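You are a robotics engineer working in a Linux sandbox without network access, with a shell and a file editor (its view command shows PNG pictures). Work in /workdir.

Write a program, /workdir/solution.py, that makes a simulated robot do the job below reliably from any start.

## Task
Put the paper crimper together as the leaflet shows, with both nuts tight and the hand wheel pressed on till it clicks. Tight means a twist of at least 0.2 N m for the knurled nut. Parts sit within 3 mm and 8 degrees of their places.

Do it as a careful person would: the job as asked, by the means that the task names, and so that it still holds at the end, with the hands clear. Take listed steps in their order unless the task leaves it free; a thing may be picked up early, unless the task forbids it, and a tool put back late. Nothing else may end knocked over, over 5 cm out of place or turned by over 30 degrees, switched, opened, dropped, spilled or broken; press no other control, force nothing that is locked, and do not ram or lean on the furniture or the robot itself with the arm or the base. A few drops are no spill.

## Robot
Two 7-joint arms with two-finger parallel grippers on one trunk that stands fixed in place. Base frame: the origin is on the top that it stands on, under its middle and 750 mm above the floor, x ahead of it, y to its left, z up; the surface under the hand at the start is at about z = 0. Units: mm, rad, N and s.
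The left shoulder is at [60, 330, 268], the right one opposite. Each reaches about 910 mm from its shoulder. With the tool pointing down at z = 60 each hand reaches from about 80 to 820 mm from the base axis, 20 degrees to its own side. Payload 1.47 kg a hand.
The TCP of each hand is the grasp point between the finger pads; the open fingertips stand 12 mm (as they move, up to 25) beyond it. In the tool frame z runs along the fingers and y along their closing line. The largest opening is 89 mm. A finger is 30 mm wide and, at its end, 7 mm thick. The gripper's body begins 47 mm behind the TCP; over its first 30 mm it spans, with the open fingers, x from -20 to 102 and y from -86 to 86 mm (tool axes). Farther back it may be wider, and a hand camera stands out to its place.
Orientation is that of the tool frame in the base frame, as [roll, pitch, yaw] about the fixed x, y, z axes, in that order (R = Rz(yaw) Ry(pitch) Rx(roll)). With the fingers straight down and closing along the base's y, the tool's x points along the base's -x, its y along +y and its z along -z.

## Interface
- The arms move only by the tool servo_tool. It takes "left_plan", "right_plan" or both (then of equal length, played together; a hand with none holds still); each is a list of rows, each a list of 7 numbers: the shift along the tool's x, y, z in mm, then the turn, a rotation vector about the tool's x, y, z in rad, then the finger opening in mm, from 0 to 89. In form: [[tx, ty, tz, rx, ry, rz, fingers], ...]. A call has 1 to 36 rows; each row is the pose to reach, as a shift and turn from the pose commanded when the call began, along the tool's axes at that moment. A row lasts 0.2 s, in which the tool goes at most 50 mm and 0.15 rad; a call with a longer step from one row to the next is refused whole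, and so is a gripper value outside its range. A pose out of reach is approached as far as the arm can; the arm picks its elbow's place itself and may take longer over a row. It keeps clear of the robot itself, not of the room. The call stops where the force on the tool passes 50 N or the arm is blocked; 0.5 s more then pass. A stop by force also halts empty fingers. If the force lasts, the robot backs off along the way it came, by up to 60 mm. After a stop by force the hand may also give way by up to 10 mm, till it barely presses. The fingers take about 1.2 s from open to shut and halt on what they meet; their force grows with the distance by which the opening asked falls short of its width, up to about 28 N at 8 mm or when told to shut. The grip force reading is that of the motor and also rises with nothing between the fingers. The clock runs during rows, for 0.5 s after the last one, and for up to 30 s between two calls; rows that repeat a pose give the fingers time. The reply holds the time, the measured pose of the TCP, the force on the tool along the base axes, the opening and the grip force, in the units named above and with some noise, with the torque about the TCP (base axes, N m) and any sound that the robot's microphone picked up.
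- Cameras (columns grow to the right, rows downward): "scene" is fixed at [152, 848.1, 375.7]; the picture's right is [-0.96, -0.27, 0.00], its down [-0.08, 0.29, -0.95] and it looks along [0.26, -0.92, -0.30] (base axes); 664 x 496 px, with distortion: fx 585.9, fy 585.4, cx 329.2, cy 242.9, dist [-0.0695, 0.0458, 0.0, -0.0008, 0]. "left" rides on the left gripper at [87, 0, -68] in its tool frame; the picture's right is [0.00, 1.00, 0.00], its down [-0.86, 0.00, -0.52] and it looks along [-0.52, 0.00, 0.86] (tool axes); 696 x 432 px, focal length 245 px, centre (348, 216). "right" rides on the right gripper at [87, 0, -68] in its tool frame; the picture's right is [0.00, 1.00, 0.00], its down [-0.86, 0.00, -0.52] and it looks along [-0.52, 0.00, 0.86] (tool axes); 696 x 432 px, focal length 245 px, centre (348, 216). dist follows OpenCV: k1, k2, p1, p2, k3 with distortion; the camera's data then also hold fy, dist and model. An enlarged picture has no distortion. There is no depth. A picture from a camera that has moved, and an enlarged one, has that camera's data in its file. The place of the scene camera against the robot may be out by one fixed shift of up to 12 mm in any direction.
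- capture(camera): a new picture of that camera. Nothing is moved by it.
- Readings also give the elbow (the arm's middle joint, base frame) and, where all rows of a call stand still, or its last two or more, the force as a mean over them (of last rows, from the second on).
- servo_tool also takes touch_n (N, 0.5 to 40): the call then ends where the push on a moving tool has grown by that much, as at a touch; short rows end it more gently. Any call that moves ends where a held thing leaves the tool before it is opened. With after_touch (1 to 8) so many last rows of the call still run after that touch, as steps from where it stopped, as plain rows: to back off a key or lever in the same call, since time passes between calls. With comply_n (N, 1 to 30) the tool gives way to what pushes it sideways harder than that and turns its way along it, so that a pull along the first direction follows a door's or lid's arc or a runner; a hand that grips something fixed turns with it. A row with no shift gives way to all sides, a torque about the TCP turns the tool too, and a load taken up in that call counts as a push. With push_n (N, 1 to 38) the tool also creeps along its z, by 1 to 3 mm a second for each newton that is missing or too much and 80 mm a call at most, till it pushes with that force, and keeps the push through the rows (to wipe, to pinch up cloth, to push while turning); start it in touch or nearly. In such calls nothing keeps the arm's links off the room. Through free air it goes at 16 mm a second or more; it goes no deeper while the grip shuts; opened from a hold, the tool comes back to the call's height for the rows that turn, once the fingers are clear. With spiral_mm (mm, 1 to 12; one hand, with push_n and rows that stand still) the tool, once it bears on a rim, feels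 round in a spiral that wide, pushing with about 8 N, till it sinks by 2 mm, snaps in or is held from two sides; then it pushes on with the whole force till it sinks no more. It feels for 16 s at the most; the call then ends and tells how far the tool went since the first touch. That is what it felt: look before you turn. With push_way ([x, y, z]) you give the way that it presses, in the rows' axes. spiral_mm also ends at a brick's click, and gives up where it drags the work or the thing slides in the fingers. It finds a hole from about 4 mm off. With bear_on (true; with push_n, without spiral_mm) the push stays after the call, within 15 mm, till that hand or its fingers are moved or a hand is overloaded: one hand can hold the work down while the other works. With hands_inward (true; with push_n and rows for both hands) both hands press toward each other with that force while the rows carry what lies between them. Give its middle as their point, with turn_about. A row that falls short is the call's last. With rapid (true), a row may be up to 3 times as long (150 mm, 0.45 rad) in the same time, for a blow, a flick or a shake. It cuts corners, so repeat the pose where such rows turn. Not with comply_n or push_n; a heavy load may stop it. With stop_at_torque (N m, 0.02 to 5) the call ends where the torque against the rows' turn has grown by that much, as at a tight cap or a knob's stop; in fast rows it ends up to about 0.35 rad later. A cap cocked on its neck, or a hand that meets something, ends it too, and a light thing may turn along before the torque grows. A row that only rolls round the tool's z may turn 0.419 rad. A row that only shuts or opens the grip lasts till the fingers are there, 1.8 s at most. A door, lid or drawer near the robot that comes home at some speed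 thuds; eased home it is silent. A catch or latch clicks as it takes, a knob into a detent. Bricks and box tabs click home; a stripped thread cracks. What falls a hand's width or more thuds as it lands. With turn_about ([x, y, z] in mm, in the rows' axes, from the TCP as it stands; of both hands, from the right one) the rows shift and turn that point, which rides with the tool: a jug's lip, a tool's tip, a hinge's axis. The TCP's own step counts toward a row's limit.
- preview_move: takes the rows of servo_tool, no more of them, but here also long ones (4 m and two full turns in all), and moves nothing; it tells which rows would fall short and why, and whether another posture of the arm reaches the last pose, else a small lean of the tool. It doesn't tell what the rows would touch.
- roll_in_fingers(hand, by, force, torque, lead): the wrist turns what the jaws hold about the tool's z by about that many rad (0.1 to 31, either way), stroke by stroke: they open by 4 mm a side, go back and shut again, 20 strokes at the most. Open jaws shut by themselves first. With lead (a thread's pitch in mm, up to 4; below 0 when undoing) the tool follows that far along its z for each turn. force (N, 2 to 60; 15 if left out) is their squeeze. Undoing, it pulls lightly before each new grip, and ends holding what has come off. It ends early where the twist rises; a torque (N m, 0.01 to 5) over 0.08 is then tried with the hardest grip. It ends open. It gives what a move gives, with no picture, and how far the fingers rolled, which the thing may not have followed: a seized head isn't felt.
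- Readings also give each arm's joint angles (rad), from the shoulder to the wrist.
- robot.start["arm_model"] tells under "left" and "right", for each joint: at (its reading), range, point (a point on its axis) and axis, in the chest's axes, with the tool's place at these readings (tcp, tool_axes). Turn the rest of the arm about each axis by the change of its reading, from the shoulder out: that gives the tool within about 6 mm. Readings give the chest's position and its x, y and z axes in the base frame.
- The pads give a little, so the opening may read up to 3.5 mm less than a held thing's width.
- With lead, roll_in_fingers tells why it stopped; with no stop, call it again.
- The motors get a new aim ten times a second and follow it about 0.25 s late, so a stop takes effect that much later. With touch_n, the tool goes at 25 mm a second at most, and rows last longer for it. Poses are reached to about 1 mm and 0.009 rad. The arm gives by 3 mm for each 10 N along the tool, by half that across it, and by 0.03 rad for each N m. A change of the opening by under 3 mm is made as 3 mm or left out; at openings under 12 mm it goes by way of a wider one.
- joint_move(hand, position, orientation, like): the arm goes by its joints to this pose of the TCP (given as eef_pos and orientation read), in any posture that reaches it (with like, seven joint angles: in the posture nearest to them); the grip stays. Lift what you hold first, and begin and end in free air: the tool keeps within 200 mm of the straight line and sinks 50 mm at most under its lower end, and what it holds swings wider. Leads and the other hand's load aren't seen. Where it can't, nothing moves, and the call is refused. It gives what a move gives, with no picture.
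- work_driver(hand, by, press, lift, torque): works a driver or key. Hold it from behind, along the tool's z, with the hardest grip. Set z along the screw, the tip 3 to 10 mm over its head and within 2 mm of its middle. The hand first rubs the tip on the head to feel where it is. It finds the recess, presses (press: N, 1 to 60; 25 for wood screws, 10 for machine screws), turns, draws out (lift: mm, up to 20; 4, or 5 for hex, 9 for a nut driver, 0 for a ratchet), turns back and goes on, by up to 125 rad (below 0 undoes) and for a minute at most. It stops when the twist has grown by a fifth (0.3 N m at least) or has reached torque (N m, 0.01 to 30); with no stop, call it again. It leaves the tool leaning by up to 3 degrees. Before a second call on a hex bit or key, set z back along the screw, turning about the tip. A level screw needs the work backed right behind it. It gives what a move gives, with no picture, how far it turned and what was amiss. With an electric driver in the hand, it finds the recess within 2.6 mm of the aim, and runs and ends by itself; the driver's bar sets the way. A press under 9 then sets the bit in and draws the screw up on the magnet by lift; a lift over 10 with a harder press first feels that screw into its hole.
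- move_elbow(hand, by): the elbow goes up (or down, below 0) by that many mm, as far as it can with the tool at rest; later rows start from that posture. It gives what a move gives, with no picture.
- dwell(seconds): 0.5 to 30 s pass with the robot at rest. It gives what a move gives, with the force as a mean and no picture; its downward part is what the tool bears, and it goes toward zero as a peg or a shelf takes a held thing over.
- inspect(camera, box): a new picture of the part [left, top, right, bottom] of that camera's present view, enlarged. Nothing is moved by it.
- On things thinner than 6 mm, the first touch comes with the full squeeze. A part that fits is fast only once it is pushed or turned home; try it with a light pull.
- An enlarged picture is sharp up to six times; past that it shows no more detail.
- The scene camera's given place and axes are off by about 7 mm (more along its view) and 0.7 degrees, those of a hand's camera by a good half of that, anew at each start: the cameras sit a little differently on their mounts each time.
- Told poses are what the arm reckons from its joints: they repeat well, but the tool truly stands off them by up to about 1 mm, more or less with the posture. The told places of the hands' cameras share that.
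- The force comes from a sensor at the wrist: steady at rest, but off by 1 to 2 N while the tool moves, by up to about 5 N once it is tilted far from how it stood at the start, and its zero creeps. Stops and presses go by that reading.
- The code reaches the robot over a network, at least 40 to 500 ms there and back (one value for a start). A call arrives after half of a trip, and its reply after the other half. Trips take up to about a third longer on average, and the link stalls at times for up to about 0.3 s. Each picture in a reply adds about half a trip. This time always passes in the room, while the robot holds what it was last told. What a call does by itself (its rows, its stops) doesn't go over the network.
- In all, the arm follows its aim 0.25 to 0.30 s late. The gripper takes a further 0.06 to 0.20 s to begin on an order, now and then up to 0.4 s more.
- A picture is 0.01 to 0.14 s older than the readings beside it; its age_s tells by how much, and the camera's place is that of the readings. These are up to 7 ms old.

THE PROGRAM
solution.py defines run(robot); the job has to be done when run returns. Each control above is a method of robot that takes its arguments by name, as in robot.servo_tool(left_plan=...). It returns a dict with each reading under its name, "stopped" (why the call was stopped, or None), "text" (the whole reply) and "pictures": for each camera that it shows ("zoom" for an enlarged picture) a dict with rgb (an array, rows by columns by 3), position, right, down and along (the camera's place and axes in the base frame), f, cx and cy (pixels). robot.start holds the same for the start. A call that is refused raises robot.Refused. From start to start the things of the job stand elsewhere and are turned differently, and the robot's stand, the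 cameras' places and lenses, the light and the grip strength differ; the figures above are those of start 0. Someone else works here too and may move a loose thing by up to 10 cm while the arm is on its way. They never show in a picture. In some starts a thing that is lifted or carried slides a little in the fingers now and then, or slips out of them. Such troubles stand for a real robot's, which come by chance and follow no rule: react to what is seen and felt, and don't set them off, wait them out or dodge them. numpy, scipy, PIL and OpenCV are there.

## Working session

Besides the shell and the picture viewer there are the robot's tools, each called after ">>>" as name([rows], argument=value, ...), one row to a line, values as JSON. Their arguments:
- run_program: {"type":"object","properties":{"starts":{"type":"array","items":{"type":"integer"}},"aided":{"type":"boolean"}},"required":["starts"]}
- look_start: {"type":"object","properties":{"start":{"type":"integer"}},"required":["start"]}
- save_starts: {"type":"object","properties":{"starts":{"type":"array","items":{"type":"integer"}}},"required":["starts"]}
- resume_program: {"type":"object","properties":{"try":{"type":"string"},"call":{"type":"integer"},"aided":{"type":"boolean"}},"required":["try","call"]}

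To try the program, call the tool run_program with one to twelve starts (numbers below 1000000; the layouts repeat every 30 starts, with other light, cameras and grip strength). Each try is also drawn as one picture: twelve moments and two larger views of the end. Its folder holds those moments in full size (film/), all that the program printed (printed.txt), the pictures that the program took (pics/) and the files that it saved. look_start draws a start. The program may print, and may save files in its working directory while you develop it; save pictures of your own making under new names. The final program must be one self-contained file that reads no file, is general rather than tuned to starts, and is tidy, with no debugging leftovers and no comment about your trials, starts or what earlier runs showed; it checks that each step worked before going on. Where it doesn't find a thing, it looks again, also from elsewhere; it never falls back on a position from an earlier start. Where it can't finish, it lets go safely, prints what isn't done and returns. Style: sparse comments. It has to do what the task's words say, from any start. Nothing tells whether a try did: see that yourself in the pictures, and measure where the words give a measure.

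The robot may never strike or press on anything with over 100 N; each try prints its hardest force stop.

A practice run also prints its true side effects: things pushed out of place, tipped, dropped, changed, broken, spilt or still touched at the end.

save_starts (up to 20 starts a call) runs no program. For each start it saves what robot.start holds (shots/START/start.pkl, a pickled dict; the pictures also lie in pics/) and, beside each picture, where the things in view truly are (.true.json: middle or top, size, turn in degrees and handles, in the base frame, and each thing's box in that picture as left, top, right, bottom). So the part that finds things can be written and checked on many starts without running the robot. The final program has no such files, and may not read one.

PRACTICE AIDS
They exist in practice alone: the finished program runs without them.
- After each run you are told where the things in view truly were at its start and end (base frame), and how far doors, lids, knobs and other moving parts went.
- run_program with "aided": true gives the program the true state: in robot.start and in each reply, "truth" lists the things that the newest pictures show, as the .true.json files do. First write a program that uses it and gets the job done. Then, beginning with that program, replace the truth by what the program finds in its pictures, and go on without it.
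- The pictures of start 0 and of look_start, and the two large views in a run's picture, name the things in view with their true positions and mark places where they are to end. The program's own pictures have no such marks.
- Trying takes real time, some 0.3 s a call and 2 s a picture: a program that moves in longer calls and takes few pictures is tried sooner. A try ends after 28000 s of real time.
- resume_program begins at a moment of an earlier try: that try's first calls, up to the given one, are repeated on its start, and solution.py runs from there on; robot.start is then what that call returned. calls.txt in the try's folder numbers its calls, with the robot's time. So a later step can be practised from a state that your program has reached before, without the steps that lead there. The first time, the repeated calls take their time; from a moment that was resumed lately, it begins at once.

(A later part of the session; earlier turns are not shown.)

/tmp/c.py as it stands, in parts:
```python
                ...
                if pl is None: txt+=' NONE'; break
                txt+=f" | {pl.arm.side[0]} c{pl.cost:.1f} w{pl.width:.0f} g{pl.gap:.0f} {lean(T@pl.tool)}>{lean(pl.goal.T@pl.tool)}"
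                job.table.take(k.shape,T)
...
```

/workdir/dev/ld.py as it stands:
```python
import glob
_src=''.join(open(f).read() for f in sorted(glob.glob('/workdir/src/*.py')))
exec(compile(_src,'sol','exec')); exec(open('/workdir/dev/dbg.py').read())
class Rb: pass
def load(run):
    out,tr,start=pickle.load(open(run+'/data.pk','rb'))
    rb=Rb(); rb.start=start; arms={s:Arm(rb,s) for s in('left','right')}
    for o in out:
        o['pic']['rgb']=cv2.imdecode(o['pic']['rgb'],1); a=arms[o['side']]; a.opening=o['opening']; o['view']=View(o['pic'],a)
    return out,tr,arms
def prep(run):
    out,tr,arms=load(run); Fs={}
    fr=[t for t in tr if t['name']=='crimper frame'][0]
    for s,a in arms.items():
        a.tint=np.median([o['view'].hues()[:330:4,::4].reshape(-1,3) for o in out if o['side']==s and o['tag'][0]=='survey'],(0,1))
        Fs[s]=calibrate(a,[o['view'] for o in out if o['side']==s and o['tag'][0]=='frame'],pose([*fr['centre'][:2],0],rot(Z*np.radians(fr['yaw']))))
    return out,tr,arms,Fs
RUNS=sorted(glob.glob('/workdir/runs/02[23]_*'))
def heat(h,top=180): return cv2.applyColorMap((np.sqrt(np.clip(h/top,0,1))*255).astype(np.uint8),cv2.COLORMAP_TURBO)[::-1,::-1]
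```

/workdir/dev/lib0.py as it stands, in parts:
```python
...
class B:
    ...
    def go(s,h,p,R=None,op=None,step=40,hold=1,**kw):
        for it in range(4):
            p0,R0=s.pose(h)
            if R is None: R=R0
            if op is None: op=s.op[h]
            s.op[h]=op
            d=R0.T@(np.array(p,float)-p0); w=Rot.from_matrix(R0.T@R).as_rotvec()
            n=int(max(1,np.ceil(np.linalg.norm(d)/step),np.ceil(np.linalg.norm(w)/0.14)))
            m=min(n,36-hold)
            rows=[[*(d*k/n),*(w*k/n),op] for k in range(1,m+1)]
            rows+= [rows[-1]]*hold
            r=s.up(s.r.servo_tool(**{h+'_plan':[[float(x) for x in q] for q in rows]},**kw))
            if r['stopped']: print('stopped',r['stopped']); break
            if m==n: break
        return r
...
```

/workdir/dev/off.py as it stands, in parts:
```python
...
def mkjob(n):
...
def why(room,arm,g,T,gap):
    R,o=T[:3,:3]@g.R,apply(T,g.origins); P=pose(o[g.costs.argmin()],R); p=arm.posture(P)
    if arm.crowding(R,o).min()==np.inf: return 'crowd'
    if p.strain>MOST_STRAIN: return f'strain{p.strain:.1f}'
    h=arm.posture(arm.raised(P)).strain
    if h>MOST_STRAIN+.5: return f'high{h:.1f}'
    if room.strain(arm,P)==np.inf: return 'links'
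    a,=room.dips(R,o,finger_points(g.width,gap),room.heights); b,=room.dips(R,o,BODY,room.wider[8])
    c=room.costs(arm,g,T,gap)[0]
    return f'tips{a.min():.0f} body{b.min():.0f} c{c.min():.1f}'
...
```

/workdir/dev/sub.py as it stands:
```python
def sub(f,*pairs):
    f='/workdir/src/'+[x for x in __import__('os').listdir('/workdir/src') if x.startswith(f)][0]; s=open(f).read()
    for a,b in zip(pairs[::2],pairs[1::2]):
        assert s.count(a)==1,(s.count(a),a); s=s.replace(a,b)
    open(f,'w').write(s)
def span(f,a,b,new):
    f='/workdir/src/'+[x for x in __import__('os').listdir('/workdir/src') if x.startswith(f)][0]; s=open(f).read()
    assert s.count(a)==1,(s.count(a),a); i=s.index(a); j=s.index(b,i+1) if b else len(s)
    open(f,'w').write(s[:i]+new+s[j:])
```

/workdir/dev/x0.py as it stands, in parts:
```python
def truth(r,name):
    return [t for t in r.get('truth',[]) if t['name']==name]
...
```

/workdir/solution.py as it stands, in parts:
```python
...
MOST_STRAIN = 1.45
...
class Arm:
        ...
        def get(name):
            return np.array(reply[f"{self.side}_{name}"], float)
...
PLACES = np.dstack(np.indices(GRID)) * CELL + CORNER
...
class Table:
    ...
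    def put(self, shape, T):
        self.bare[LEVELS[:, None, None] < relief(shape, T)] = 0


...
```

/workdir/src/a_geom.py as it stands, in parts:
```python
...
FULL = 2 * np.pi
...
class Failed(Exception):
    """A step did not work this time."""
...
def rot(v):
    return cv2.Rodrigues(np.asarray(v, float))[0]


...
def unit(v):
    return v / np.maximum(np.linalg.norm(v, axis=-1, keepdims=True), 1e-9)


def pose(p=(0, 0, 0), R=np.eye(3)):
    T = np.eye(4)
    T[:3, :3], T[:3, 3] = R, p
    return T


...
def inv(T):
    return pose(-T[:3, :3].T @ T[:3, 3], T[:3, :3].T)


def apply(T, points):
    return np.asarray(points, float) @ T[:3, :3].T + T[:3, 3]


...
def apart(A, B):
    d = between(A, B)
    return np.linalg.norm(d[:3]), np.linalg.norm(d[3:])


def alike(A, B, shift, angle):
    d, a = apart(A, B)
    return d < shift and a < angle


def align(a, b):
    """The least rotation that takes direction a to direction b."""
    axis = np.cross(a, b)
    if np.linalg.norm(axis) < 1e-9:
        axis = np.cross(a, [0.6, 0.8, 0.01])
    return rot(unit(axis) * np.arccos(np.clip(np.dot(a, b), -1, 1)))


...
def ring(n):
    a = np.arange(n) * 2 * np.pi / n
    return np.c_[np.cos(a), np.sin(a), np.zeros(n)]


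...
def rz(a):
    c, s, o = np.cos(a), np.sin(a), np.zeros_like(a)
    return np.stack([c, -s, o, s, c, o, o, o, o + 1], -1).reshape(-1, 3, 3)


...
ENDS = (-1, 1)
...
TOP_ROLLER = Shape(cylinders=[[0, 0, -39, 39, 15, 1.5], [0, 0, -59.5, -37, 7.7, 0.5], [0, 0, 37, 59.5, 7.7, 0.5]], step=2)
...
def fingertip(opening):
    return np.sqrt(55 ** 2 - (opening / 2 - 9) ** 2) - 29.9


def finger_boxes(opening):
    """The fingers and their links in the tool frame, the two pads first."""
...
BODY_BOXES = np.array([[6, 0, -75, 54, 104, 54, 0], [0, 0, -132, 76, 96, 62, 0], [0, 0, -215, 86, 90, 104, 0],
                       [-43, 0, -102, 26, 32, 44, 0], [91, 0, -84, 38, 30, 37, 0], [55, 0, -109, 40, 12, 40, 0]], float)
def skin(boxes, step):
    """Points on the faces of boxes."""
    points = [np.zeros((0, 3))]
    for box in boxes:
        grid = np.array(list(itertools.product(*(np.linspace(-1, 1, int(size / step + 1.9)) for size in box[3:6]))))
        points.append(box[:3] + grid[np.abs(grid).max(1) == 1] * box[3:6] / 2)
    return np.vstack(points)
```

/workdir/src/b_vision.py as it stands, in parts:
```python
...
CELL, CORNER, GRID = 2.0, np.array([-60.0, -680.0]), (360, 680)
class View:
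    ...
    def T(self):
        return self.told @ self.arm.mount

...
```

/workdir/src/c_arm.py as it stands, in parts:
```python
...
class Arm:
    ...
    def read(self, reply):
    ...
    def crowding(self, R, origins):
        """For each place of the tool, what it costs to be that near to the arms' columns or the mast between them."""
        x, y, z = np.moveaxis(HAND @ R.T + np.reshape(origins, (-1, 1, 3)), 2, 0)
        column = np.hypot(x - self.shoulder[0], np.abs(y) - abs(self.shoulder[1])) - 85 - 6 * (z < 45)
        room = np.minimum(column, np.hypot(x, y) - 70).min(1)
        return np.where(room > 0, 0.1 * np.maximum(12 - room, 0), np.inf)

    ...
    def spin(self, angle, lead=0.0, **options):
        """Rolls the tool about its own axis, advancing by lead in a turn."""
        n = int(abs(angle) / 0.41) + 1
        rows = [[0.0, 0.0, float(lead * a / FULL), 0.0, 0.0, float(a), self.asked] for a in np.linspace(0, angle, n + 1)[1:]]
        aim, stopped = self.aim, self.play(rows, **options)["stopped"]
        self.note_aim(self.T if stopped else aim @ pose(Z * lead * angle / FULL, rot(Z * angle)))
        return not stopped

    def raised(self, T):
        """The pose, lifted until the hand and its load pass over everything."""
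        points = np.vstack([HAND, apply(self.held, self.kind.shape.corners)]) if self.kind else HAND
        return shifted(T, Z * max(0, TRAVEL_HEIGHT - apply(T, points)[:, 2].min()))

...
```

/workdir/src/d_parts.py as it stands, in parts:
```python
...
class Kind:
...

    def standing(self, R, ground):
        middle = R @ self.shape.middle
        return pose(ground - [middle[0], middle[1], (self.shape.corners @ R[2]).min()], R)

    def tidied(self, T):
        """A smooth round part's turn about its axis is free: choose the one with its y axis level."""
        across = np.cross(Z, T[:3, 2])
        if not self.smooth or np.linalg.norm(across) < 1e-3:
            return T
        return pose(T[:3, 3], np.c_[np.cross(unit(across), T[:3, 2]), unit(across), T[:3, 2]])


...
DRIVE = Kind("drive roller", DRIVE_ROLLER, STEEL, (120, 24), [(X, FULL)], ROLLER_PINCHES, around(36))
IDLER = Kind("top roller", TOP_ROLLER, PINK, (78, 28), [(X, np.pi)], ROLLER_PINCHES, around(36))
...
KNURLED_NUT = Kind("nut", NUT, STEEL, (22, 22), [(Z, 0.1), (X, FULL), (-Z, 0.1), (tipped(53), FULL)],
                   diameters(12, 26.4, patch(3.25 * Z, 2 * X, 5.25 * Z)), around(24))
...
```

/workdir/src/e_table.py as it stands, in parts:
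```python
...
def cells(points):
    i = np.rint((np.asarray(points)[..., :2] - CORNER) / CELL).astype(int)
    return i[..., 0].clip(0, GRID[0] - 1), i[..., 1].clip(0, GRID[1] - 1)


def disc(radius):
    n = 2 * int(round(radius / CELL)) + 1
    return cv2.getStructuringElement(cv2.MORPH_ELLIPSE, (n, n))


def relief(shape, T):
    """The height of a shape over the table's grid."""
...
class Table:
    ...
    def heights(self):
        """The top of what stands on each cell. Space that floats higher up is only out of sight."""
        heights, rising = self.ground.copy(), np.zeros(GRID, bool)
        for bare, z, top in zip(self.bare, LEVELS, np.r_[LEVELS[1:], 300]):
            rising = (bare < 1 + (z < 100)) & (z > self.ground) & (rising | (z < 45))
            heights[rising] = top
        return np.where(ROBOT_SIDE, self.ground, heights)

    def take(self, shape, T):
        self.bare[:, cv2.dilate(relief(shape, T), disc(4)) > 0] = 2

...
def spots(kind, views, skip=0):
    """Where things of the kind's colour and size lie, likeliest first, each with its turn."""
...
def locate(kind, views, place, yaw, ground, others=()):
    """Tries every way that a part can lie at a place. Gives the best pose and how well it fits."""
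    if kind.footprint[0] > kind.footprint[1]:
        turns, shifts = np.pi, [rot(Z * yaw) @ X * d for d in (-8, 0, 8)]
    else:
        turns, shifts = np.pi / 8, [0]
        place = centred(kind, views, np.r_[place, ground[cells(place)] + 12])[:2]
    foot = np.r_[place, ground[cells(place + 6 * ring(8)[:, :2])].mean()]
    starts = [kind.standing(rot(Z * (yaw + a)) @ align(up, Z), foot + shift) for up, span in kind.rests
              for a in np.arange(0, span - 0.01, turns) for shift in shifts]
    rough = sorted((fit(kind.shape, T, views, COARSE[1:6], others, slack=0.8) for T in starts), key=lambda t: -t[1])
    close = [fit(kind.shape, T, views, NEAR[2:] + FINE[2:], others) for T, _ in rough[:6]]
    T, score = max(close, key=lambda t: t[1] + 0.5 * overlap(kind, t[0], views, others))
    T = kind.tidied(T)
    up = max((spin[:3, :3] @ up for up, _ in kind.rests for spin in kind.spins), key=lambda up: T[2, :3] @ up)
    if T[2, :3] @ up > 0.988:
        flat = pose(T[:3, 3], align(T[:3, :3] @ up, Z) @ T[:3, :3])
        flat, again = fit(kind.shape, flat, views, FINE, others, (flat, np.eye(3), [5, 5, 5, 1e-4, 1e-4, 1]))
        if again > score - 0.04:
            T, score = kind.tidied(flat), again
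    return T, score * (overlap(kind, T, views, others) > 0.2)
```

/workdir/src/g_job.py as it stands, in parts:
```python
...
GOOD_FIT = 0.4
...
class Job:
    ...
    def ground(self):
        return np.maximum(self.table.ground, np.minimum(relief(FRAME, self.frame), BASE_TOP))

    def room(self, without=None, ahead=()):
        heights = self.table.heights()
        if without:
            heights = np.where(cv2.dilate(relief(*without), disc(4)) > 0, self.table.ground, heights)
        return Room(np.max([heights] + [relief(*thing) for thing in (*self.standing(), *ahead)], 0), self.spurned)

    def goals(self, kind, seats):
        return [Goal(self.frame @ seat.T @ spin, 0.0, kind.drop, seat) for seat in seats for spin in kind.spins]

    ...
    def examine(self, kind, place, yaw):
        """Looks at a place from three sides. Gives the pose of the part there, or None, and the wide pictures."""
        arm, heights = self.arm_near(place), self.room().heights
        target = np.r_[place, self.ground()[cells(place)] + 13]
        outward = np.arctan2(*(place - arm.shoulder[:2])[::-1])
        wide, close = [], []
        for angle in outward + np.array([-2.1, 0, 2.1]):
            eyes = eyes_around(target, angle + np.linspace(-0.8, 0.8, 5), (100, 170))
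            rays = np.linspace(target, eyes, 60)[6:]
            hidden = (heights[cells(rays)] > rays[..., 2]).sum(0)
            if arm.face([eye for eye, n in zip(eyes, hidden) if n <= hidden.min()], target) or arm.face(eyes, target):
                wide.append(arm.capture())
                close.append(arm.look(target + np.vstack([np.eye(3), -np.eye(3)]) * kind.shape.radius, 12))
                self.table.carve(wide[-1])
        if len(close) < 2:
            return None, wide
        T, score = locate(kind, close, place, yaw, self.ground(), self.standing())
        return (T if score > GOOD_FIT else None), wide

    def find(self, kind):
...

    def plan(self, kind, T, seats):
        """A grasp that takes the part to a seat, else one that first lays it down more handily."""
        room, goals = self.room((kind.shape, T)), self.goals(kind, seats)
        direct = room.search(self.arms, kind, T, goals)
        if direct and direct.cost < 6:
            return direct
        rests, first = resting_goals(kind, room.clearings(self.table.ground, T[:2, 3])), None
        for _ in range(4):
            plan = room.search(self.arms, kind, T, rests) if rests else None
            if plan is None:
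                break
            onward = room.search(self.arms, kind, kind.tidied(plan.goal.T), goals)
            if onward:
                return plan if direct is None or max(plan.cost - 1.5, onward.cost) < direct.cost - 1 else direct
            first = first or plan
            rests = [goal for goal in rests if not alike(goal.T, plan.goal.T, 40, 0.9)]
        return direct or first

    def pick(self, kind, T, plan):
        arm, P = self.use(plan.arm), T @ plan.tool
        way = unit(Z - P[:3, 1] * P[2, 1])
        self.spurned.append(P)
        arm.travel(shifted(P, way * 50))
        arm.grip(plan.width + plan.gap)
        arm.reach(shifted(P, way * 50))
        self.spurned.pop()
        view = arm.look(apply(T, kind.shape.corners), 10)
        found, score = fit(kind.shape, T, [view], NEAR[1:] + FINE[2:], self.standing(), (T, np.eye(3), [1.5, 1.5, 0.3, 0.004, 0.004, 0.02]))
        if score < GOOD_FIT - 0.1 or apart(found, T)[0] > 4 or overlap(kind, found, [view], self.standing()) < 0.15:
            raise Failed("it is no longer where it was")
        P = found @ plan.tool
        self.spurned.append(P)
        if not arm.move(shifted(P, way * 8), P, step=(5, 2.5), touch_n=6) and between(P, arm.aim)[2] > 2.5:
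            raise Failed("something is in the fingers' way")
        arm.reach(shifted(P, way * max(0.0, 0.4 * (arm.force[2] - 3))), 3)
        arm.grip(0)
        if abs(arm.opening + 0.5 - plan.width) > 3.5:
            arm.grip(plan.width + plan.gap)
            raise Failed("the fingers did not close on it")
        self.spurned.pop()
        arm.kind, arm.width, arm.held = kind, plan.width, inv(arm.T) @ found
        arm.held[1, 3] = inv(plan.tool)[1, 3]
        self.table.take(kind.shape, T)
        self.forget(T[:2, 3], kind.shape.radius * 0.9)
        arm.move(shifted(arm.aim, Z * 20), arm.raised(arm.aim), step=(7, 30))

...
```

View /tmp/h.png

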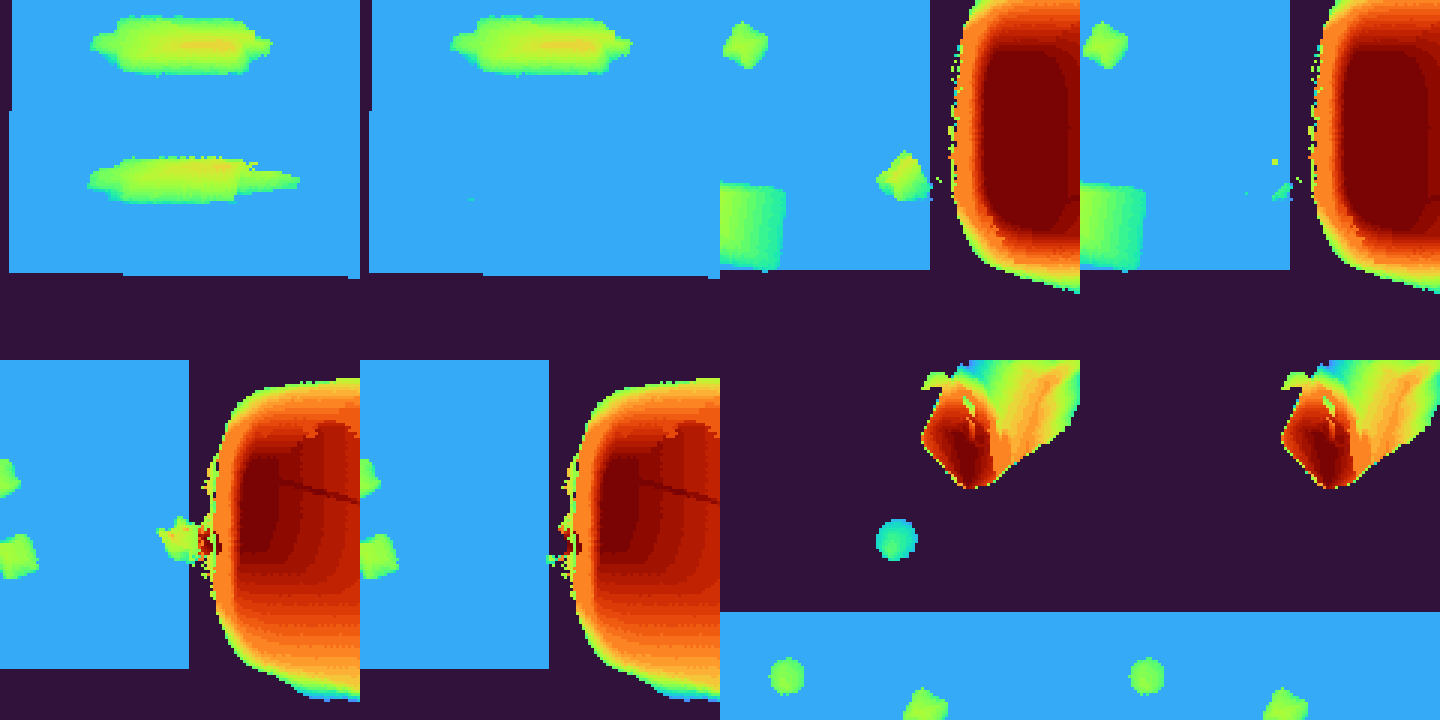

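```bash
cd /workdir; export OMP_NUM_THREADS=1; cat > src/f_plan.py <<'E'


# ---------------------------------------------------------------- choosing grasps

Grasp = namedtuple("Grasp", "R origins costs width rough")
Goal = namedtuple("Goal", "T cost drop seat")
Plan = namedtuple("Plan", "cost arm tool width gap rough goal")

GAPS = np.array([13.0, 7.0])
BODY = skin(BODY_BOXES, 11)
LEAST_UPRIGHT = 0.47


@cache
def finger_points(width, gap):
    return np.vstack([skin(finger_boxes(width + gap), 5), skin(finger_boxes(width)[:2], 5)])


def rough_pinches(kind, T):
    """Pinches across whatever edges stand out. The part may swivel in them, so they only serve to shift it."""
    for across in ring(24)[:12] @ T[:3, :3]:
        reach = kind.shape.p @ across
        points = kind.shape.p[(reach > reach.max() - 1.5) | (reach < reach.min() + 1.5)]
        middle = (reach.max() + reach.min()) / 2
        if np.ptp(reach) < 60:
            yield across, round(np.ptp(reach)) + 1.5, points + np.outer(middle - points @ across, across)


def grasps(kind, T, rough=False):
    """Each turn of the tool that can take the part, with the places for it, in the part's axes."""
    up, faces = T[2, :3], skin(kind.shape.boxes, 4)
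    for across, width, points in rough_pinches(kind, T) if rough else kind.pinches:
        if abs(across @ up) > 0.55:
            continue
        tip, middle = fingertip(width), points.mean(0)
        shoulders = faces[np.abs((faces - middle) @ across) > width / 2 + 1] - middle
        offsets = np.array([[x, 0, tip - depth] for x in (-12, -9, -4.5, 0, 4.5, 9, 12) for depth in range(-7, 15, 2)])
        for side, lean in itertools.product(ENDS, np.radians(np.arange(-60, 61, 7.5))):
            along = rot(across * lean) @ unit(across * (across @ up) - up)
            R = np.c_[np.cross(side * across, along), side * across, along]
            x, _, z = np.moveaxis((points - middle) @ R + offsets[:, None], 2, 0)
            covered = (np.abs(x) < 14) & (z < tip - 1.5)
            count = covered.sum(1) + 1e-9
            spread = sum((v * v * covered).sum(1) / count - ((v * covered).sum(1) / count) ** 2 for v in (x, z))
            x, y, z = np.moveaxis(shoulders @ R + offsets[:, None], 2, 0)
            struck = ((np.abs(x) < 17.5) & (np.abs(y) < width / 2 + 20) & (z < tip + 2)).any(1)
            rear = ((kind.shape.corners - middle) @ along).min() + offsets[:, 2]
            good = (count > (0.6 if rough else 0.25) * len(points)) & (spread > 2.3 ** 2) & ~struck & (rear > -42)
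            costs = (0.8 * (1 - count / len(points)) + 5 / np.sqrt(spread + 1) - 0.5
                     + 0.003 * offsets[:, 0] ** 2 + 0.01 * np.abs(tip - 9 - offsets[:, 2]))
            if good.any() and along @ up < -LEAST_UPRIGHT:
                yield Grasp(R, middle - offsets[good] @ R.T, costs[good], width, rough)


class Room:
    """Judges poses of the hand against what stands on the table.
    hull: heights that err on the large side, so that their very rim may be touched at a cost. known: exact heights."""

    def __init__(self, hull, known, spurned=()):
        self.heights = np.maximum(cv2.morphologyEx(hull, cv2.MORPH_OPEN, disc(2)), known)
        self.firm = np.maximum(cv2.erode(hull, disc(4)), known)
        self.wider = {r: cv2.dilate(self.firm, disc(r)) for r in (8, 20, 50)}
        self.near = cv2.dilate(self.heights, disc(4))
        self.spurned, self.judged = spurned, {}

    def dips(self, R, origins, points, *maps):
        """For each map and origin, how far the points reach below the heights."""
        points = points @ R.T
        rough = points + origins.mean(0)
        points = points[self.wider[50][cells(rough)] > rough[:, 2] - 30] + origins[:, None]
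        where = cells(points)
        return [(heights[where] - points[..., 2]).max(1, initial=-30) for heights in maps]

    def strain(self, arm, T):
        posture = arm.posture(T)
        if posture.strain > MOST_STRAIN:
            return np.inf
        links = np.vstack([np.linspace(T[:3, 3] - 247 * T[:3, 2], posture.wrist, 3),
                           np.linspace(posture.wrist, posture.elbow, 8)])
        high = arm.posture(arm.raised(T)).strain
        if (self.wider[50][cells(links)] > links[:, 2] - 55).any() or high > MOST_STRAIN + 0.5:
            return np.inf
        across = max(0, -T[1, 3] * arm.outward[1] - 150) / 80
        return max(posture.strain, high - 0.3) + across + 4 * sum(alike(T, P, 20, 0.2) for P in self.spurned)

    def costs(self, arm, grasp, T, gap, drop=0.0):
        """What it costs to have the part at T with each place of the grasp, and how far above T it must stay."""
        R, origins = T[:3, :3] @ grasp.R, apply(T, grasp.origins)
        key = (arm.side, (R.round(3) + 0).tobytes(), (origins.round(1) + 0).tobytes(), grasp.width, gap, drop)
        if key not in self.judged:
            self.judged[key] = np.full(len(origins), np.inf), np.zeros(len(origins))
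            cost = self.strain(arm, pose(origins[grasp.costs.argmin()], R))
            if cost < np.inf:
                tips, *close = self.dips(R, origins, finger_points(grasp.width, gap), self.firm, self.heights, self.near)
                body, body_close = self.dips(R, origins, BODY, self.wider[8], self.wider[20])
                lift = np.maximum(np.maximum(tips + 1.5, body + 4), 0)
                cost += (0.2 * np.clip(close[0] + 1.5 - lift, 0, 8) + 0.12 * np.clip(close[1] + 4 - lift, 0, 6)
                         + 0.04 * np.clip(body_close + 10 - lift, 0, 10) + 0.02 * lift
                         + 0.5 * np.arccos(np.clip(-R[2, 2], -1, 1)) + abs(R[2, 1]))
                if origins[0, 0] < 280:
                    cost += arm.crowding(R, origins)
                self.judged[key] = np.where(lift > drop, np.inf, cost), lift
        return self.judged[key]

    def search(self, arms, kind, T, goals, rough=False):
        """The cheapest way to take the part at T to one of the goals, or None."""
        turns = np.array([goal.T[2, :3] for goal in goals]).reshape(-1, 3)
        prices = np.array([goal.cost for goal in goals])
        leads = []
        for grasp, arm in itertools.product(grasps(kind, T, rough), arms):
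            _, slant, upright = (turns @ grasp.R).T
            fitting = np.flatnonzero((upright < -LEAST_UPRIGHT) & (np.abs(slant) < 0.55))
            if len(fitting):
                picks = grasp.costs + [self.costs(arm, grasp, T, gap)[0] + 0.04 * (GAPS[0] - gap) for gap in GAPS]
                bounds = picks.min() + prices + 0.5 * np.arccos(np.clip(-upright, -1, 1)) + np.abs(slant)
                leads += [(bounds[i], arm, grasp, picks, goals[i]) for i in fitting if bounds[i] < np.inf]
        best = None
        for bound, arm, grasp, picks, goal in sorted(leads, key=lambda lead: lead[0])[:5000]:
            if best and bound > best.cost:
                break
            total = picks + self.costs(arm, grasp, goal.T, GAPS[1], goal.drop)[0] + goal.cost
            g, i = np.unravel_index(total.argmin(), total.shape)
            if total[g, i] < (best.cost if best else np.inf):
                best = Plan(total[g, i], arm, pose(grasp.origins[i], grasp.R), grasp.width, GAPS[g], rough, goal)
        return best

    def best_goal(self, arm, goals):
        """The easiest goal for the part as the arm holds it, and how far above it the part must be let go."""
        tool = inv(arm.held)
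        grasp, options = Grasp(tool[:3, :3], tool[None, :3, 3], np.zeros(1), arm.width, False), []
        for goal in goals:
            if (goal.T @ tool)[2, 2] < 0.07 - LEAST_UPRIGHT:
                cost, lift = self.costs(arm, grasp, goal.T, GAPS[1], goal.drop + 3)
                options.append((cost[0] + goal.cost + 0.3 * apart(arm.T, goal.T @ tool)[1], goal, lift[0]))
        cost, goal, lift = min(options, key=lambda option: option[0], default=(np.inf, None, 0))
        if cost == np.inf:
            raise Failed(f"the {arm.kind.name} can't be placed as it is held")
        return goal, lift

    def clearings(self, ground, near):
        """Up to three free, flat places within easy reach, each with its cost."""
        flat = (self.heights <= ground) & (cv2.morphologyEx(ground, cv2.MORPH_GRADIENT, disc(2)) == 0)
        space = ndimage.distance_transform_edt(flat) * CELL
        free = ndimage.distance_transform_edt(self.heights <= ground) * CELL
        cost = (np.maximum(90 - free, 0) + 0.1 * np.linalg.norm(PLACES - near, axis=2)
                + 0.3 * np.abs(PLACES[..., 0] - 320) + 0.3 * np.maximum(np.abs(PLACES[..., 1]) - 300, 0))
        cost[(space < 30) | (PLACES[..., 0] < 220) | (PLACES[..., 0] > 450)] = np.inf
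        places = []
        while len(places) < 3 and cost.min() < np.inf:
            i = np.unravel_index(cost.argmin(), GRID)
            places.append((np.r_[PLACES[i], ground[i]], cost[i] / 60))
            cost[np.linalg.norm(PLACES - PLACES[i], axis=2) < 70] = np.inf
        return places


def resting_goals(kind, ups, places):
    """The ways to set a part down at the places with one of these directions of its own upward."""
    turns = {}
    for up, yaw in itertools.product(ups, rz(np.arange(24) * FULL / 24)):
        R = yaw @ align(up, Z)
        turns[(R.round(2) + 0).tobytes()] = R
    return [Goal(kind.standing(R, place), cost, 0.0, None) for R in turns.values() for place, cost in places]
E
python - <<'E'
exec(open('dev/sub.py').read())
sub('d','''    def standing(self, R, ground):''','''    def ups(self, rests):
        return [spin[:3, :3] @ up for up, _ in rests for spin in self.spins]

    def standing(self, R, ground):''')
sub('e','''    up = max((spin[:3, :3] @ up for up, _ in kind.rests for spin in kind.spins), key=lambda up: T[2, :3] @ up)
''','''    up = max(kind.ups(kind.rests), key=lambda up: T[2, :3] @ up)
''')
span('g','    def room(self','    def goals(self','''    def room(self, without=None, ahead=()):
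        hull = self.table.heights()
        if without:
            hull = np.where(cv2.dilate(relief(*without), disc(4)) > 0, self.table.ground, hull)
        known = np.max([self.table.ground] + [relief(*thing) for thing in (*self.standing(), *ahead)], 0)
        return Room(hull, known, self.spurned)

''')
span('g','    def plan(self','    def pick(self','''    def plan(self, kind, T, seats):
        """A grasp that takes the part to a seat, else one that first lays it down more handily."""
        room, goals = self.room((kind.shape, T)), self.goals(kind, seats)
        direct = room.search(self.arms, kind, T, goals)
        if direct and direct.cost < 5.5:
            return direct
        places = room.clearings(self.table.ground, T[:2, 3])
        options = [(direct.cost, direct)] if direct else []
        for rank, rest in enumerate(kind.rests[:3]):
            rests = resting_goals(kind, kind.ups([rest]), places)
            for _ in range(3):
                plan = room.search(self.arms, kind, T, rests)
                onward = plan and room.search(self.arms, kind, kind.tidied(plan.goal.T), goals)
                if plan:
                    cost = max(plan.cost, onward.cost) + 1 if onward else plan.cost + 10 + 10 * rank
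                    options.append((cost + 3 * kind.smooth, plan))
                if onward or not plan or rank > 1:
                    break
                rests = [goal for goal in rests if not alike(goal.T, plan.goal.T, 40, 0.9)]
        if not options:
            return room.search(self.arms, kind, T, resting_goals(kind, [T[2, :3]], places), rough=True)
        return min(options, key=lambda option: option[0])[1]

''')
E
sed -i 's/finger_points(g.width,gap),room.heights)/finger_points(g.width,gap),room.firm)/' dev/off.py
sed -i 's/txt+=f" | {pl.arm.side\[0\]} c/txt+=f" | {"ROUGH "*pl.rough}{pl.arm.side[0]} c/' /tmp/c.py; cp /tmp/c.py dev/plantest.py
(python /tmp/c.py 0 2 > /tmp/c0.txt 2>&1 &  python /tmp/c.py 1 2 > /tmp/c1.txt 2>&1; wait); cat /tmp/c0.txt /tmp/c1.txt | grep -E "end|NONE|dri|at\[|Err"
```

```text
30 end -1 1.0
  dri [193.0, 291.0] t90 s0.59 | l c4.8 w29 g7 21>8 drop0 3.4s
  pre [214.0, -420.0] t0 s0.74 | r c2.1 w26 g13 38>38 at[ 318. -326.   22.] 2.0s | r c1.5 w20 g13 15>15 drop4 0.6s
  knu [417.0, -299.0] t180 s0.58 | r c3.3 w26 g13 0>0 at[ 400. -280.   10.] 4.8s | r c2.8 w26 g13 0>0 at[ 400. -280.   10.] 5.6s | r c2.8 w26 g13 0>0 at[ 400. -280.   10.] 5.5s | r c2.8 w26 g13 0>0 at[ 400. -280.   10.] 5.3s
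31 end 1 0.9
  bea [388.0, -380.0] t90 s0.75 | r c1.9 w26 g13 8>7 at[ 422. -236.   10.] 0.7s | r c3.5 w26 g13 30>60 at[ 422. -236.   13.] 2.4s | r c3.0 w20 g13 30>60 drop0 0.3s
  dri [201.0, 311.0] t90 s0.64 | l c3.8 w29 g7 17>9 drop0 3.0s
35 end 1 1.5
  bea [391.0, -381.0] t90 s0.69 | r c5.8 w26 g13 38>52 at[ 342. -312.   22.] 1.5s | l c6.5 w20 g13 45>45 drop3 2.6s
  dri [208.0, 297.0] t90 s0.74 | l c2.6 w29 g13 15>5 drop0 2.8s
  pre [199.0, -327.0] t0 s0.79 | r c1.9 w26 g13 30>30 at[ 342. -310.   22.] 2.2s | r c1.2 w20 g13 8>7 drop4 0.6s
40 end -1 1.0
  bea [380.0, -309.0] t90 s0.63 | r c1.8 w26 g13 0>0 at[ 396. -106.   13.] 1.4s | r c3.2 w20 g13 30>60 drop0 0.4s
  dri [184.0, 315.0] t90 s0.68 | l c5.4 w29 g7 54>53 at[366. 233.  15.] 5.4s | l c0.8 w29 g13 5>5 drop0 2.8s
43 end -1 1.0
  bea [391.0, -209.0] t90 s0.61 | r c2.9 w26 g13 30>60 at[ 332. -248.   22.] 3.5s | r c3.5 w20 g13 30>60 drop3 0.3s
  dri [201.0, 316.0] t90 s0.71 | l c3.4 w29 g13 21>7 drop0 2.7s
  pre [210.0, -431.0] t0 s0.63 | r c4.1 w26 g13 60>60 at[ 328. -254.   22.] 2.0s | r c1.2 w20 g13 8>7 drop4 0.8s
  pre [354.0, -116.0] t90 s0.58 | r c1.1 w26 g13 8>8 at[ 336. -162.   19.] 2.3s | r c2.8 w26 g13 30>60 at[ 328. -254.   22.] 3.0s | r c1.2 w20 g13 8>7 drop4 0.7s
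50 end 1 1.2
  dri [204.0, 314.0] t90 s0.67 | l c3.1 w29 g13 15>5 drop0 2.7s
  pre [242.0, -431.0] t0 s0.74 | ROUGH r c3.8 w32 g13 60>60 at[ 320. -350.   22.] 2.3s | r c1.3 w20 g13 8>8 drop5 0.5s
37 end -1 1.3
  dri [211.0, 300.0] t90 s0.60 | l c2.6 w29 g13 17>9 drop1 2.9s
  pre [321.0, -114.0] t90 s0.81 | r c1.6 w26 g13 8>8 at[ 320. -208.   19.] 2.7s | r c2.5 w26 g13 30>60 at[ 320. -208.   22.] 2.3s | r c1.2 w20 g13 0>0 drop5 0.6s
  knu [387.0, -398.0] t90 s0.61 | r c1.6 w26 g13 0>0 at[ 318. -230.   22.] 1.5s | r c2.4 w26 g13 30>60 drop0 0.6s
34 end -1 1.5
  bea [381.0, -276.0] t90 s0.69 | r c1.5 w26 g13 8>7 at[ 420. -254.   10.] 1.6s | r c3.6 w26 g13 30>60 at[ 258. -300.   22.] 2.7s | r c3.2 w20 g13 30>30 drop20 1.3s
  dri [204.0, 316.0] t90 s0.69 | l c3.7 w29 g7 17>9 drop1 2.9s
36 end 1 0.9
  bea [384.0, -375.0] t90 s0.64 | r c1.7 w26 g13 0>0 at[ 342. -196.   19.] 1.0s | r c3.1 w26 g13 38>52 at[ 342. -196.   22.] 3.3s | r c2.5 w20 g13 0>0 drop48 0.9s
  dri [210.0, 314.0] t90 s0.69 | l c3.2 w29 g7 15>5 drop0 3.0s
41 end 1 1.2
  bea [388.0, -382.0] t90 s0.66 | r c1.8 w26 g13 0>0 at[ 334. -170.   19.] 0.9s | r c3.1 w26 g13 30>60 at[ 334. -170.   22.] 2.8s | r c2.4 w20 g13 15>15 drop26 0.9s
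  dri [199.0, 304.0] t90 s0.73 | l c3.9 w29 g7 17>9 drop0 3.0s
48 end -1 1.1
  bea [264.0, -116.0] t90 s0.71 | r c2.7 w26 g13 8>7 at[ 338. -246.   19.] 1.8s | r c2.8 w26 g13 30>60 at[ 338. -246.   22.] 3.1s | r c2.3 w20 g13 15>15 drop25 1.1s
  dri [210.0, 304.0] t90 s0.71 | l c2.6 w29 g13 17>9 drop1 2.8s
52 end -1 1.0
  bea [391.0, -413.0] t90 s0.74 | r c1.6 w26 g13 15>15 at[ 278. -238.   19.] 1.5s | r c3.0 w26 g13 38>52 at[ 278. -238.   22.] 3.4s | r c2.4 w20 g13 15>15 drop26 1.4s
  dri [193.0, 317.0] t90 s0.70 | l c4.8 w29 g7 21>8 drop0 3.3s
```

```bash
cd /workdir; export OMP_NUM_THREADS=1; cat > /tmp/d.py <<'E'
exec(open('/workdir/dev/off.py').read())
job,out,tr,vs=mkjob(30)
k=KNURLED_NUT; room=job.room(); pl=room.clearings(job.table.ground,[400,-300]); print(pl)
T=k.standing(align(-Z,Z),pl[0][0]); print(fmt(T))
seen=set()
for g in grasps(k,T):
    R=T[:3,:3]@g.R
    if abs(R[1,1])>.999 and R[0,2]>=0 and R[1,1]>0: print('  z',R[:,2].round(2),len(g.costs),g.costs.min().round(1),why(room,job.arms[1],g,T,7))
T=k.standing(align(X,Z),pl[0][0]); print(fmt(T))
for g in grasps(k,T):
    R=T[:3,:3]@g.R
    if R[1,1]>.999: print('  z',R[:,2].round(2),len(g.costs),g.costs.min().round(1),why(room,job.arms[1],g,T,7))
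E
python /tmp/d.py 2>&1 | grep -v Warn
```

```text
[(array([ 400., -156.,    0.]), np.float64(0.64)), (array([ 320., -164.,    9.]), np.float64(0.9236625515099355)), (array([ 400., -226.,    0.]), np.float64(1.0035294306147764))]
[ 400.  -156.     9.5] [180.    -0.   -73.74]
  z [ 0.87  0.02 -0.5 ] 46 0.8 straininf
  z [ 0.79  0.02 -0.61] 41 0.8 straininf
  z [ 0.71  0.02 -0.71] 41 0.8 straininf
  z [ 0.61  0.01 -0.79] 41 0.8 straininf
  z [ 0.5   0.01 -0.87] 42 0.8 straininf
  z [ 0.38  0.01 -0.92] 42 0.8 straininf
  z [ 0.26  0.01 -0.97] 42 0.8 tips-2 body-30 c0.9
  z [ 0.13  0.   -0.99] 42 0.8 tips-3 body-30 c0.6
  z [ 0. -0. -1.] 42 0.8 tips-3 body-30 c0.3
[ 401.65 -156.     13.1 ] [  0. -90.   0.]
  z [ 0.87  0.   -0.5 ] 42 0.8 straininf
  z [ 0.79  0.   -0.61] 41 0.8 straininf
  z [ 0.71  0.   -0.71] 41 0.8 straininf
  z [ 0.61  0.   -0.79] 41 0.8 straininf
  z [ 0.5   0.   -0.87] 46 0.8 straininf
  z [ 0.38  0.   -0.92] 47 0.8 straininf
  z [ 0.26  0.   -0.97] 47 0.8 tips-10 body-30 c0.7
  z [ 0.13  0.   -0.99] 47 0.8 tips-11 body-30 c0.4
  z [ 0.  0. -1.] 47 0.8 tips-12 body-30 c0.1
  z [-0.13  0.   -0.99] 47 0.8 tips-11 body-30 c0.1
  z [-0.26  0.   -0.97] 47 0.8 tips-10 body-30 c0.2
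  z [-0.38  0.   -0.92] 47 0.8 tips-10 body-30 c0.3
  z [-0.5   0.   -0.87] 46 0.8 tips-9 body-30 c0.5
  z [-0.61  0.   -0.79] 41 0.8 tips-7 body-30 c0.7
  z [-0.71  0.   -0.71] 41 0.8 tips-7 body-30 c1.0
  z [-0.79  0.   -0.61] 41 0.8 tips-7 body-24 c1.2
  z [-0.87  0.   -0.5 ] 42 0.8 tips-9 body-11 c1.5
```

```bash
cd /workdir; export OMP_NUM_THREADS=1; cat > /tmp/d.py <<'E'
exec(open('/workdir/dev/off.py').read())
job,out,tr,vs=mkjob(30)
k=KNURLED_NUT; room=job.room(); pl=room.clearings(job.table.ground,[400,-300]); print(pl)
T=k.standing(align(-Z,Z),pl[0][0]); print(fmt(T))
for g in grasps(k,T):
    R=T[:3,:3]@g.R
    if R[1,1]>.999 and R[0,2]<=0: print('  z',R[:,2].round(2),len(g.costs),g.costs.min().round(1),why(room,job.arms[1],g,T,7))
rests=resting_goals(k,k.ups([k.rests[1]]),pl); print(len(rests))
p=room.search(job.arms,k,T,rests); print(p and (p.cost,lean(T@p.tool),lean(p.goal.T@p.tool)))
E
python /tmp/d.py 2>&1 | grep -v Warn
```

```text
[(array([ 400., -156.,    0.]), np.float64(0.64)), (array([ 320., -164.,    9.]), np.float64(0.9236625515099355)), (array([ 400., -226.,    0.]), np.float64(1.0035294306147764))]
[ 400.  -156.     9.5] [180.    -0.   -73.74]
  z [-0.13 -0.   -0.99] 42 0.8 tips-3 body-30 c0.3
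  z [-0.26 -0.01 -0.97] 42 0.8 tips-2 body-30 c0.5
  z [-0.38 -0.01 -0.92] 42 0.8 tips-2 body-30 c0.6
  z [-0.5  -0.01 -0.87] 42 0.8 tips-2 body-30 c0.8
  z [-0.61 -0.01 -0.79] 41 0.8 tips-2 body-30 c1.1
  z [-0.71 -0.02 -0.71] 41 0.8 tips-2 body-30 c1.3
  z [-0.79 -0.02 -0.61] 41 0.8 tips-2 body-18 c1.6
  z [-0.87 -0.02 -0.5 ] 46 0.8 tips-2 body-6 c2.1
1728
None
```

```bash
cd /workdir; export OMP_NUM_THREADS=1; python - <<'E'
exec(open('dev/sub.py').read())
sub('f',"+ 0.02 * lift\n","+ lift / (drop + 3)\n","Goal(kind.standing(R, place), cost, 0.0, None)","Goal(kind.standing(R, place), cost, 6.0, None)")
sub('g',"if onward or not plan or rank > 1:","if not plan or rank > 1 or onward and onward.cost < 4.5:",
'''        return (T if score > GOOD_FIT else None), wide
''','''        for spot in self.loose[IDLER][:1] if kind is DRIVE else ():
            neighbour, agreement = locate(IDLER, wide, *spot, self.ground())
            if agreement > GOOD_FIT:
                self.table.take(TOP_ROLLER, neighbour)
                self.table.put(TOP_ROLLER, neighbour)
        return (T if score > GOOD_FIT else None), wide
''')
s=open('dev/plantest.py').read()
s=s.replace("            for it in range(4):","""            if k is DRIVE:
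                N,ag=locate(IDLER,[o['view'] for o in out if o['tag'][0]=='look' and o['side']=='left'],*job.spots(IDLER,vs)[0],job.ground()); txt+=f' idler {ag:.2f} {N[:3,3].round()}'
                job.table.take(TOP_ROLLER,N); job.table.put(TOP_ROLLER,N)
            for it in range(4):""")
open('dev/plantest.py','w').write(s)
E
(python dev/plantest.py 0 2 > /tmp/c0.txt 2>&1 &  python dev/plantest.py 1 2 > /tmp/c1.txt 2>&1; wait); cat /tmp/c0.txt /tmp/c1.txt | grep -E "end|NONE|dri|at\[|Err"; python - <<'E'
import pickle
t=pickle.load(open('/workdir/truth.pkl','rb'))
for s in t:
    print(s,[(x['name'][:3],x['tilt']) for x in t[s] if x.get('tilt') and x['name'][:3] in('bea','pre','bri','knu','han')],end='; ')
E
```

```text
30 end -1 1.0
  dri [193.0, 291.0] t90 s0.59 idler 0.49 [282. 298.  22.] | l c2.7 w29 g13 25>5 drop0 2.7s
  pre [214.0, -420.0] t0 s0.74 | r c2.1 w26 g13 38>38 at[ 318. -326.   22.] 2.2s | r c1.7 w20 g13 15>15 drop0 0.7s
  knu [417.0, -299.0] t180 s0.58 | r c3.3 w26 g13 0>0 at[ 400. -280.   10.] 5.2s | r c5.0 w26 g13 60>30 at[ 321. -327.   22.] 6.8s | r c3.2 w26 g13 60>30 drop0 0.6s
31 end 1 1.0
  bea [388.0, -380.0] t90 s0.75 | r c1.9 w26 g13 8>7 at[ 422. -236.   10.] 0.8s | r c3.5 w26 g13 30>60 at[ 422. -236.   13.] 2.6s | r c3.0 w20 g13 30>60 drop0 0.3s
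  dri [201.0, 311.0] t90 s0.64 idler 0.47 [290. 315.  23.] | l c2.4 w29 g13 20>0 drop0 2.5s
35 end 1 1.5
  bea [391.0, -381.0] t90 s0.69 | r c5.8 w26 g13 38>52 at[ 342. -312.   22.] 1.7s | r c3.5 w20 g13 45>45 drop3 0.2s
  dri [208.0, 297.0] t90 s0.74 idler 0.53 [296. 315.  23.] | l c2.3 w29 g13 20>0 drop0 2.6s
  pre [199.0, -327.0] t0 s0.79 | r c1.9 w26 g13 30>30 at[ 342. -310.   22.] 2.4s | r c1.4 w20 g13 0>0 drop1 0.7s
40 end -1 1.0
  bea [380.0, -309.0] t90 s0.63 | r c1.8 w26 g13 0>0 at[ 396. -106.   13.] 1.4s | r c3.2 w20 g13 30>60 drop0 0.4s
  dri [184.0, 315.0] t90 s0.68 idler 0.44 [276. 326.  23.] | l c3.6 w29 g13 25>5 drop0 2.4s
43 end -1 1.0
  bea [391.0, -209.0] t90 s0.61 | r c2.9 w26 g13 30>60 at[ 332. -248.   22.] 3.8s | r c3.5 w20 g13 30>60 drop3 0.3s
  dri [201.0, 316.0] t90 s0.71 idler 0.53 [288. 330.  23.] | l c2.6 w29 g13 25>5 drop0 2.8s
  pre [210.0, -431.0] t0 s0.63 | r c4.1 w26 g13 60>60 at[ 328. -254.   22.] 2.2s | r c1.4 w20 g13 8>7 drop0 0.9s
  pre [354.0, -116.0] t90 s0.58 | r c4.1 w26 g13 45>45 at[ 328. -254.   22.] 2.5s | r c3.1 w20 g13 60>30 drop1 0.3s
50 end 1 1.2
  dri [204.0, 314.0] t90 s0.67 idler 0.58 [294. 320.  23.] | l c2.3 w29 g13 20>0 drop0 2.6s
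  pre [242.0, -431.0] t0 s0.74 | ROUGH r c3.8 w32 g13 60>60 at[ 320. -350.   22.] 2.4s | r c1.5 w20 g13 8>8 drop1 0.6s
37 end -1 1.3
  dri [211.0, 300.0] t90 s0.60 idler 0.49 [299. 312.  24.] | l c2.0 w29 g13 20>0 drop0 2.8s
  pre [321.0, -114.0] t90 s0.81 | r c4.7 w26 g13 53>37 at[ 320. -208.   22.] 3.4s | r c1.4 w20 g13 0>0 drop1 0.7s
  knu [387.0, -398.0] t90 s0.61 | r c1.6 w26 g13 0>0 at[ 318. -230.   22.] 1.7s | r c2.4 w26 g13 30>60 drop0 0.7s
34 end -1 1.5
  bea [381.0, -276.0] t90 s0.69 | l c10.8 w26 g13 45>45 at[ 340. -254.   22.] 2.8s | r c2.4 w20 g13 0>0 drop48 1.3s
  dri [204.0, 316.0] t90 s0.69 idler 0.43 [291. 342.  24.] | l c2.2 w29 g13 20>0 drop0 2.6s
36 end 1 1.0
  bea [384.0, -375.0] t90 s0.64 | r c1.7 w26 g13 0>0 at[ 342. -196.   19.] 1.0s | r c3.1 w26 g13 38>52 at[ 342. -196.   22.] 3.6s | r c2.5 w20 g13 0>0 drop48 1.0s
  dri [210.0, 314.0] t90 s0.69 idler 0.49 [298. 337.  23.] | l c2.2 w29 g13 20>0 drop0 2.6s
41 end 1 1.2
  bea [388.0, -382.0] t90 s0.66 | r c1.8 w26 g13 0>0 at[ 334. -170.   19.] 1.0s | r c3.1 w26 g13 30>60 at[ 334. -170.   22.] 3.1s | r c2.4 w20 g13 15>15 drop26 0.9s
  dri [199.0, 304.0] t90 s0.73 idler 0.49 [289. 318.  23.] | l c2.6 w29 g13 20>0 drop0 2.7s
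48 end -1 1.1
  bea [264.0, -116.0] t90 s0.71 | r c2.7 w26 g13 8>7 at[ 338. -246.   19.] 1.8s | r c2.8 w26 g13 30>60 at[ 338. -246.   22.] 3.1s | r c2.3 w20 g13 15>15 drop25 1.1s
  dri [210.0, 304.0] t90 s0.71 idler 0.48 [301. 320.  22.] | l c2.1 w29 g13 20>0 drop0 2.8s
52 end -1 0.9
  bea [391.0, -413.0] t90 s0.74 | r c1.6 w26 g13 15>15 at[ 278. -238.   19.] 1.5s | r c3.0 w26 g13 38>52 at[ 278. -238.   22.] 3.4s | r c2.4 w20 g13 15>15 drop26 1.4s
  dri [193.0, 317.0] t90 s0.70 idler 0.49 [283. 322.  23.] | l c2.6 w29 g13 25>5 drop0 2.5s
0 [('bea', 90), ('knu', 180)]; 1 [('bea', 90)]; 2 []; 3 []; 4 [('bea', 90)]; 5 [('bea', 90)]; 6 [('bea', 90)]; 7 [('pre', 90), ('bri', 15), ('knu', 90)]; 8 []; 9 []; 10 [('bea', 90), ('pre', 24)]; 11 [('pre', 26), ('bea', 90)]; 12 [('han', 6)]; 13 [('bea', 90), ('pre', 90)]; 14 []; 15 []; 16 [('han', 7)]; 17 [('pre', 23), ('han', 6)]; 18 [('bea', 90), ('bea', 90), ('knu', 53)]; 19 [('pre', 90), ('bea', 90), ('han', 6)]; 20 [('knu', 90), ('han', 7)]; 21 []; 22 [('bea', 90), ('bri', 12)]; 23 [('pre', 90)]; 24 [('han', 7)]; 25 []; 26 []; 27 [('pre', 90)]; 28 [('bea', 90), ('knu', 7)]; 29 [('knu', 7), ('han', 7)]; 
```

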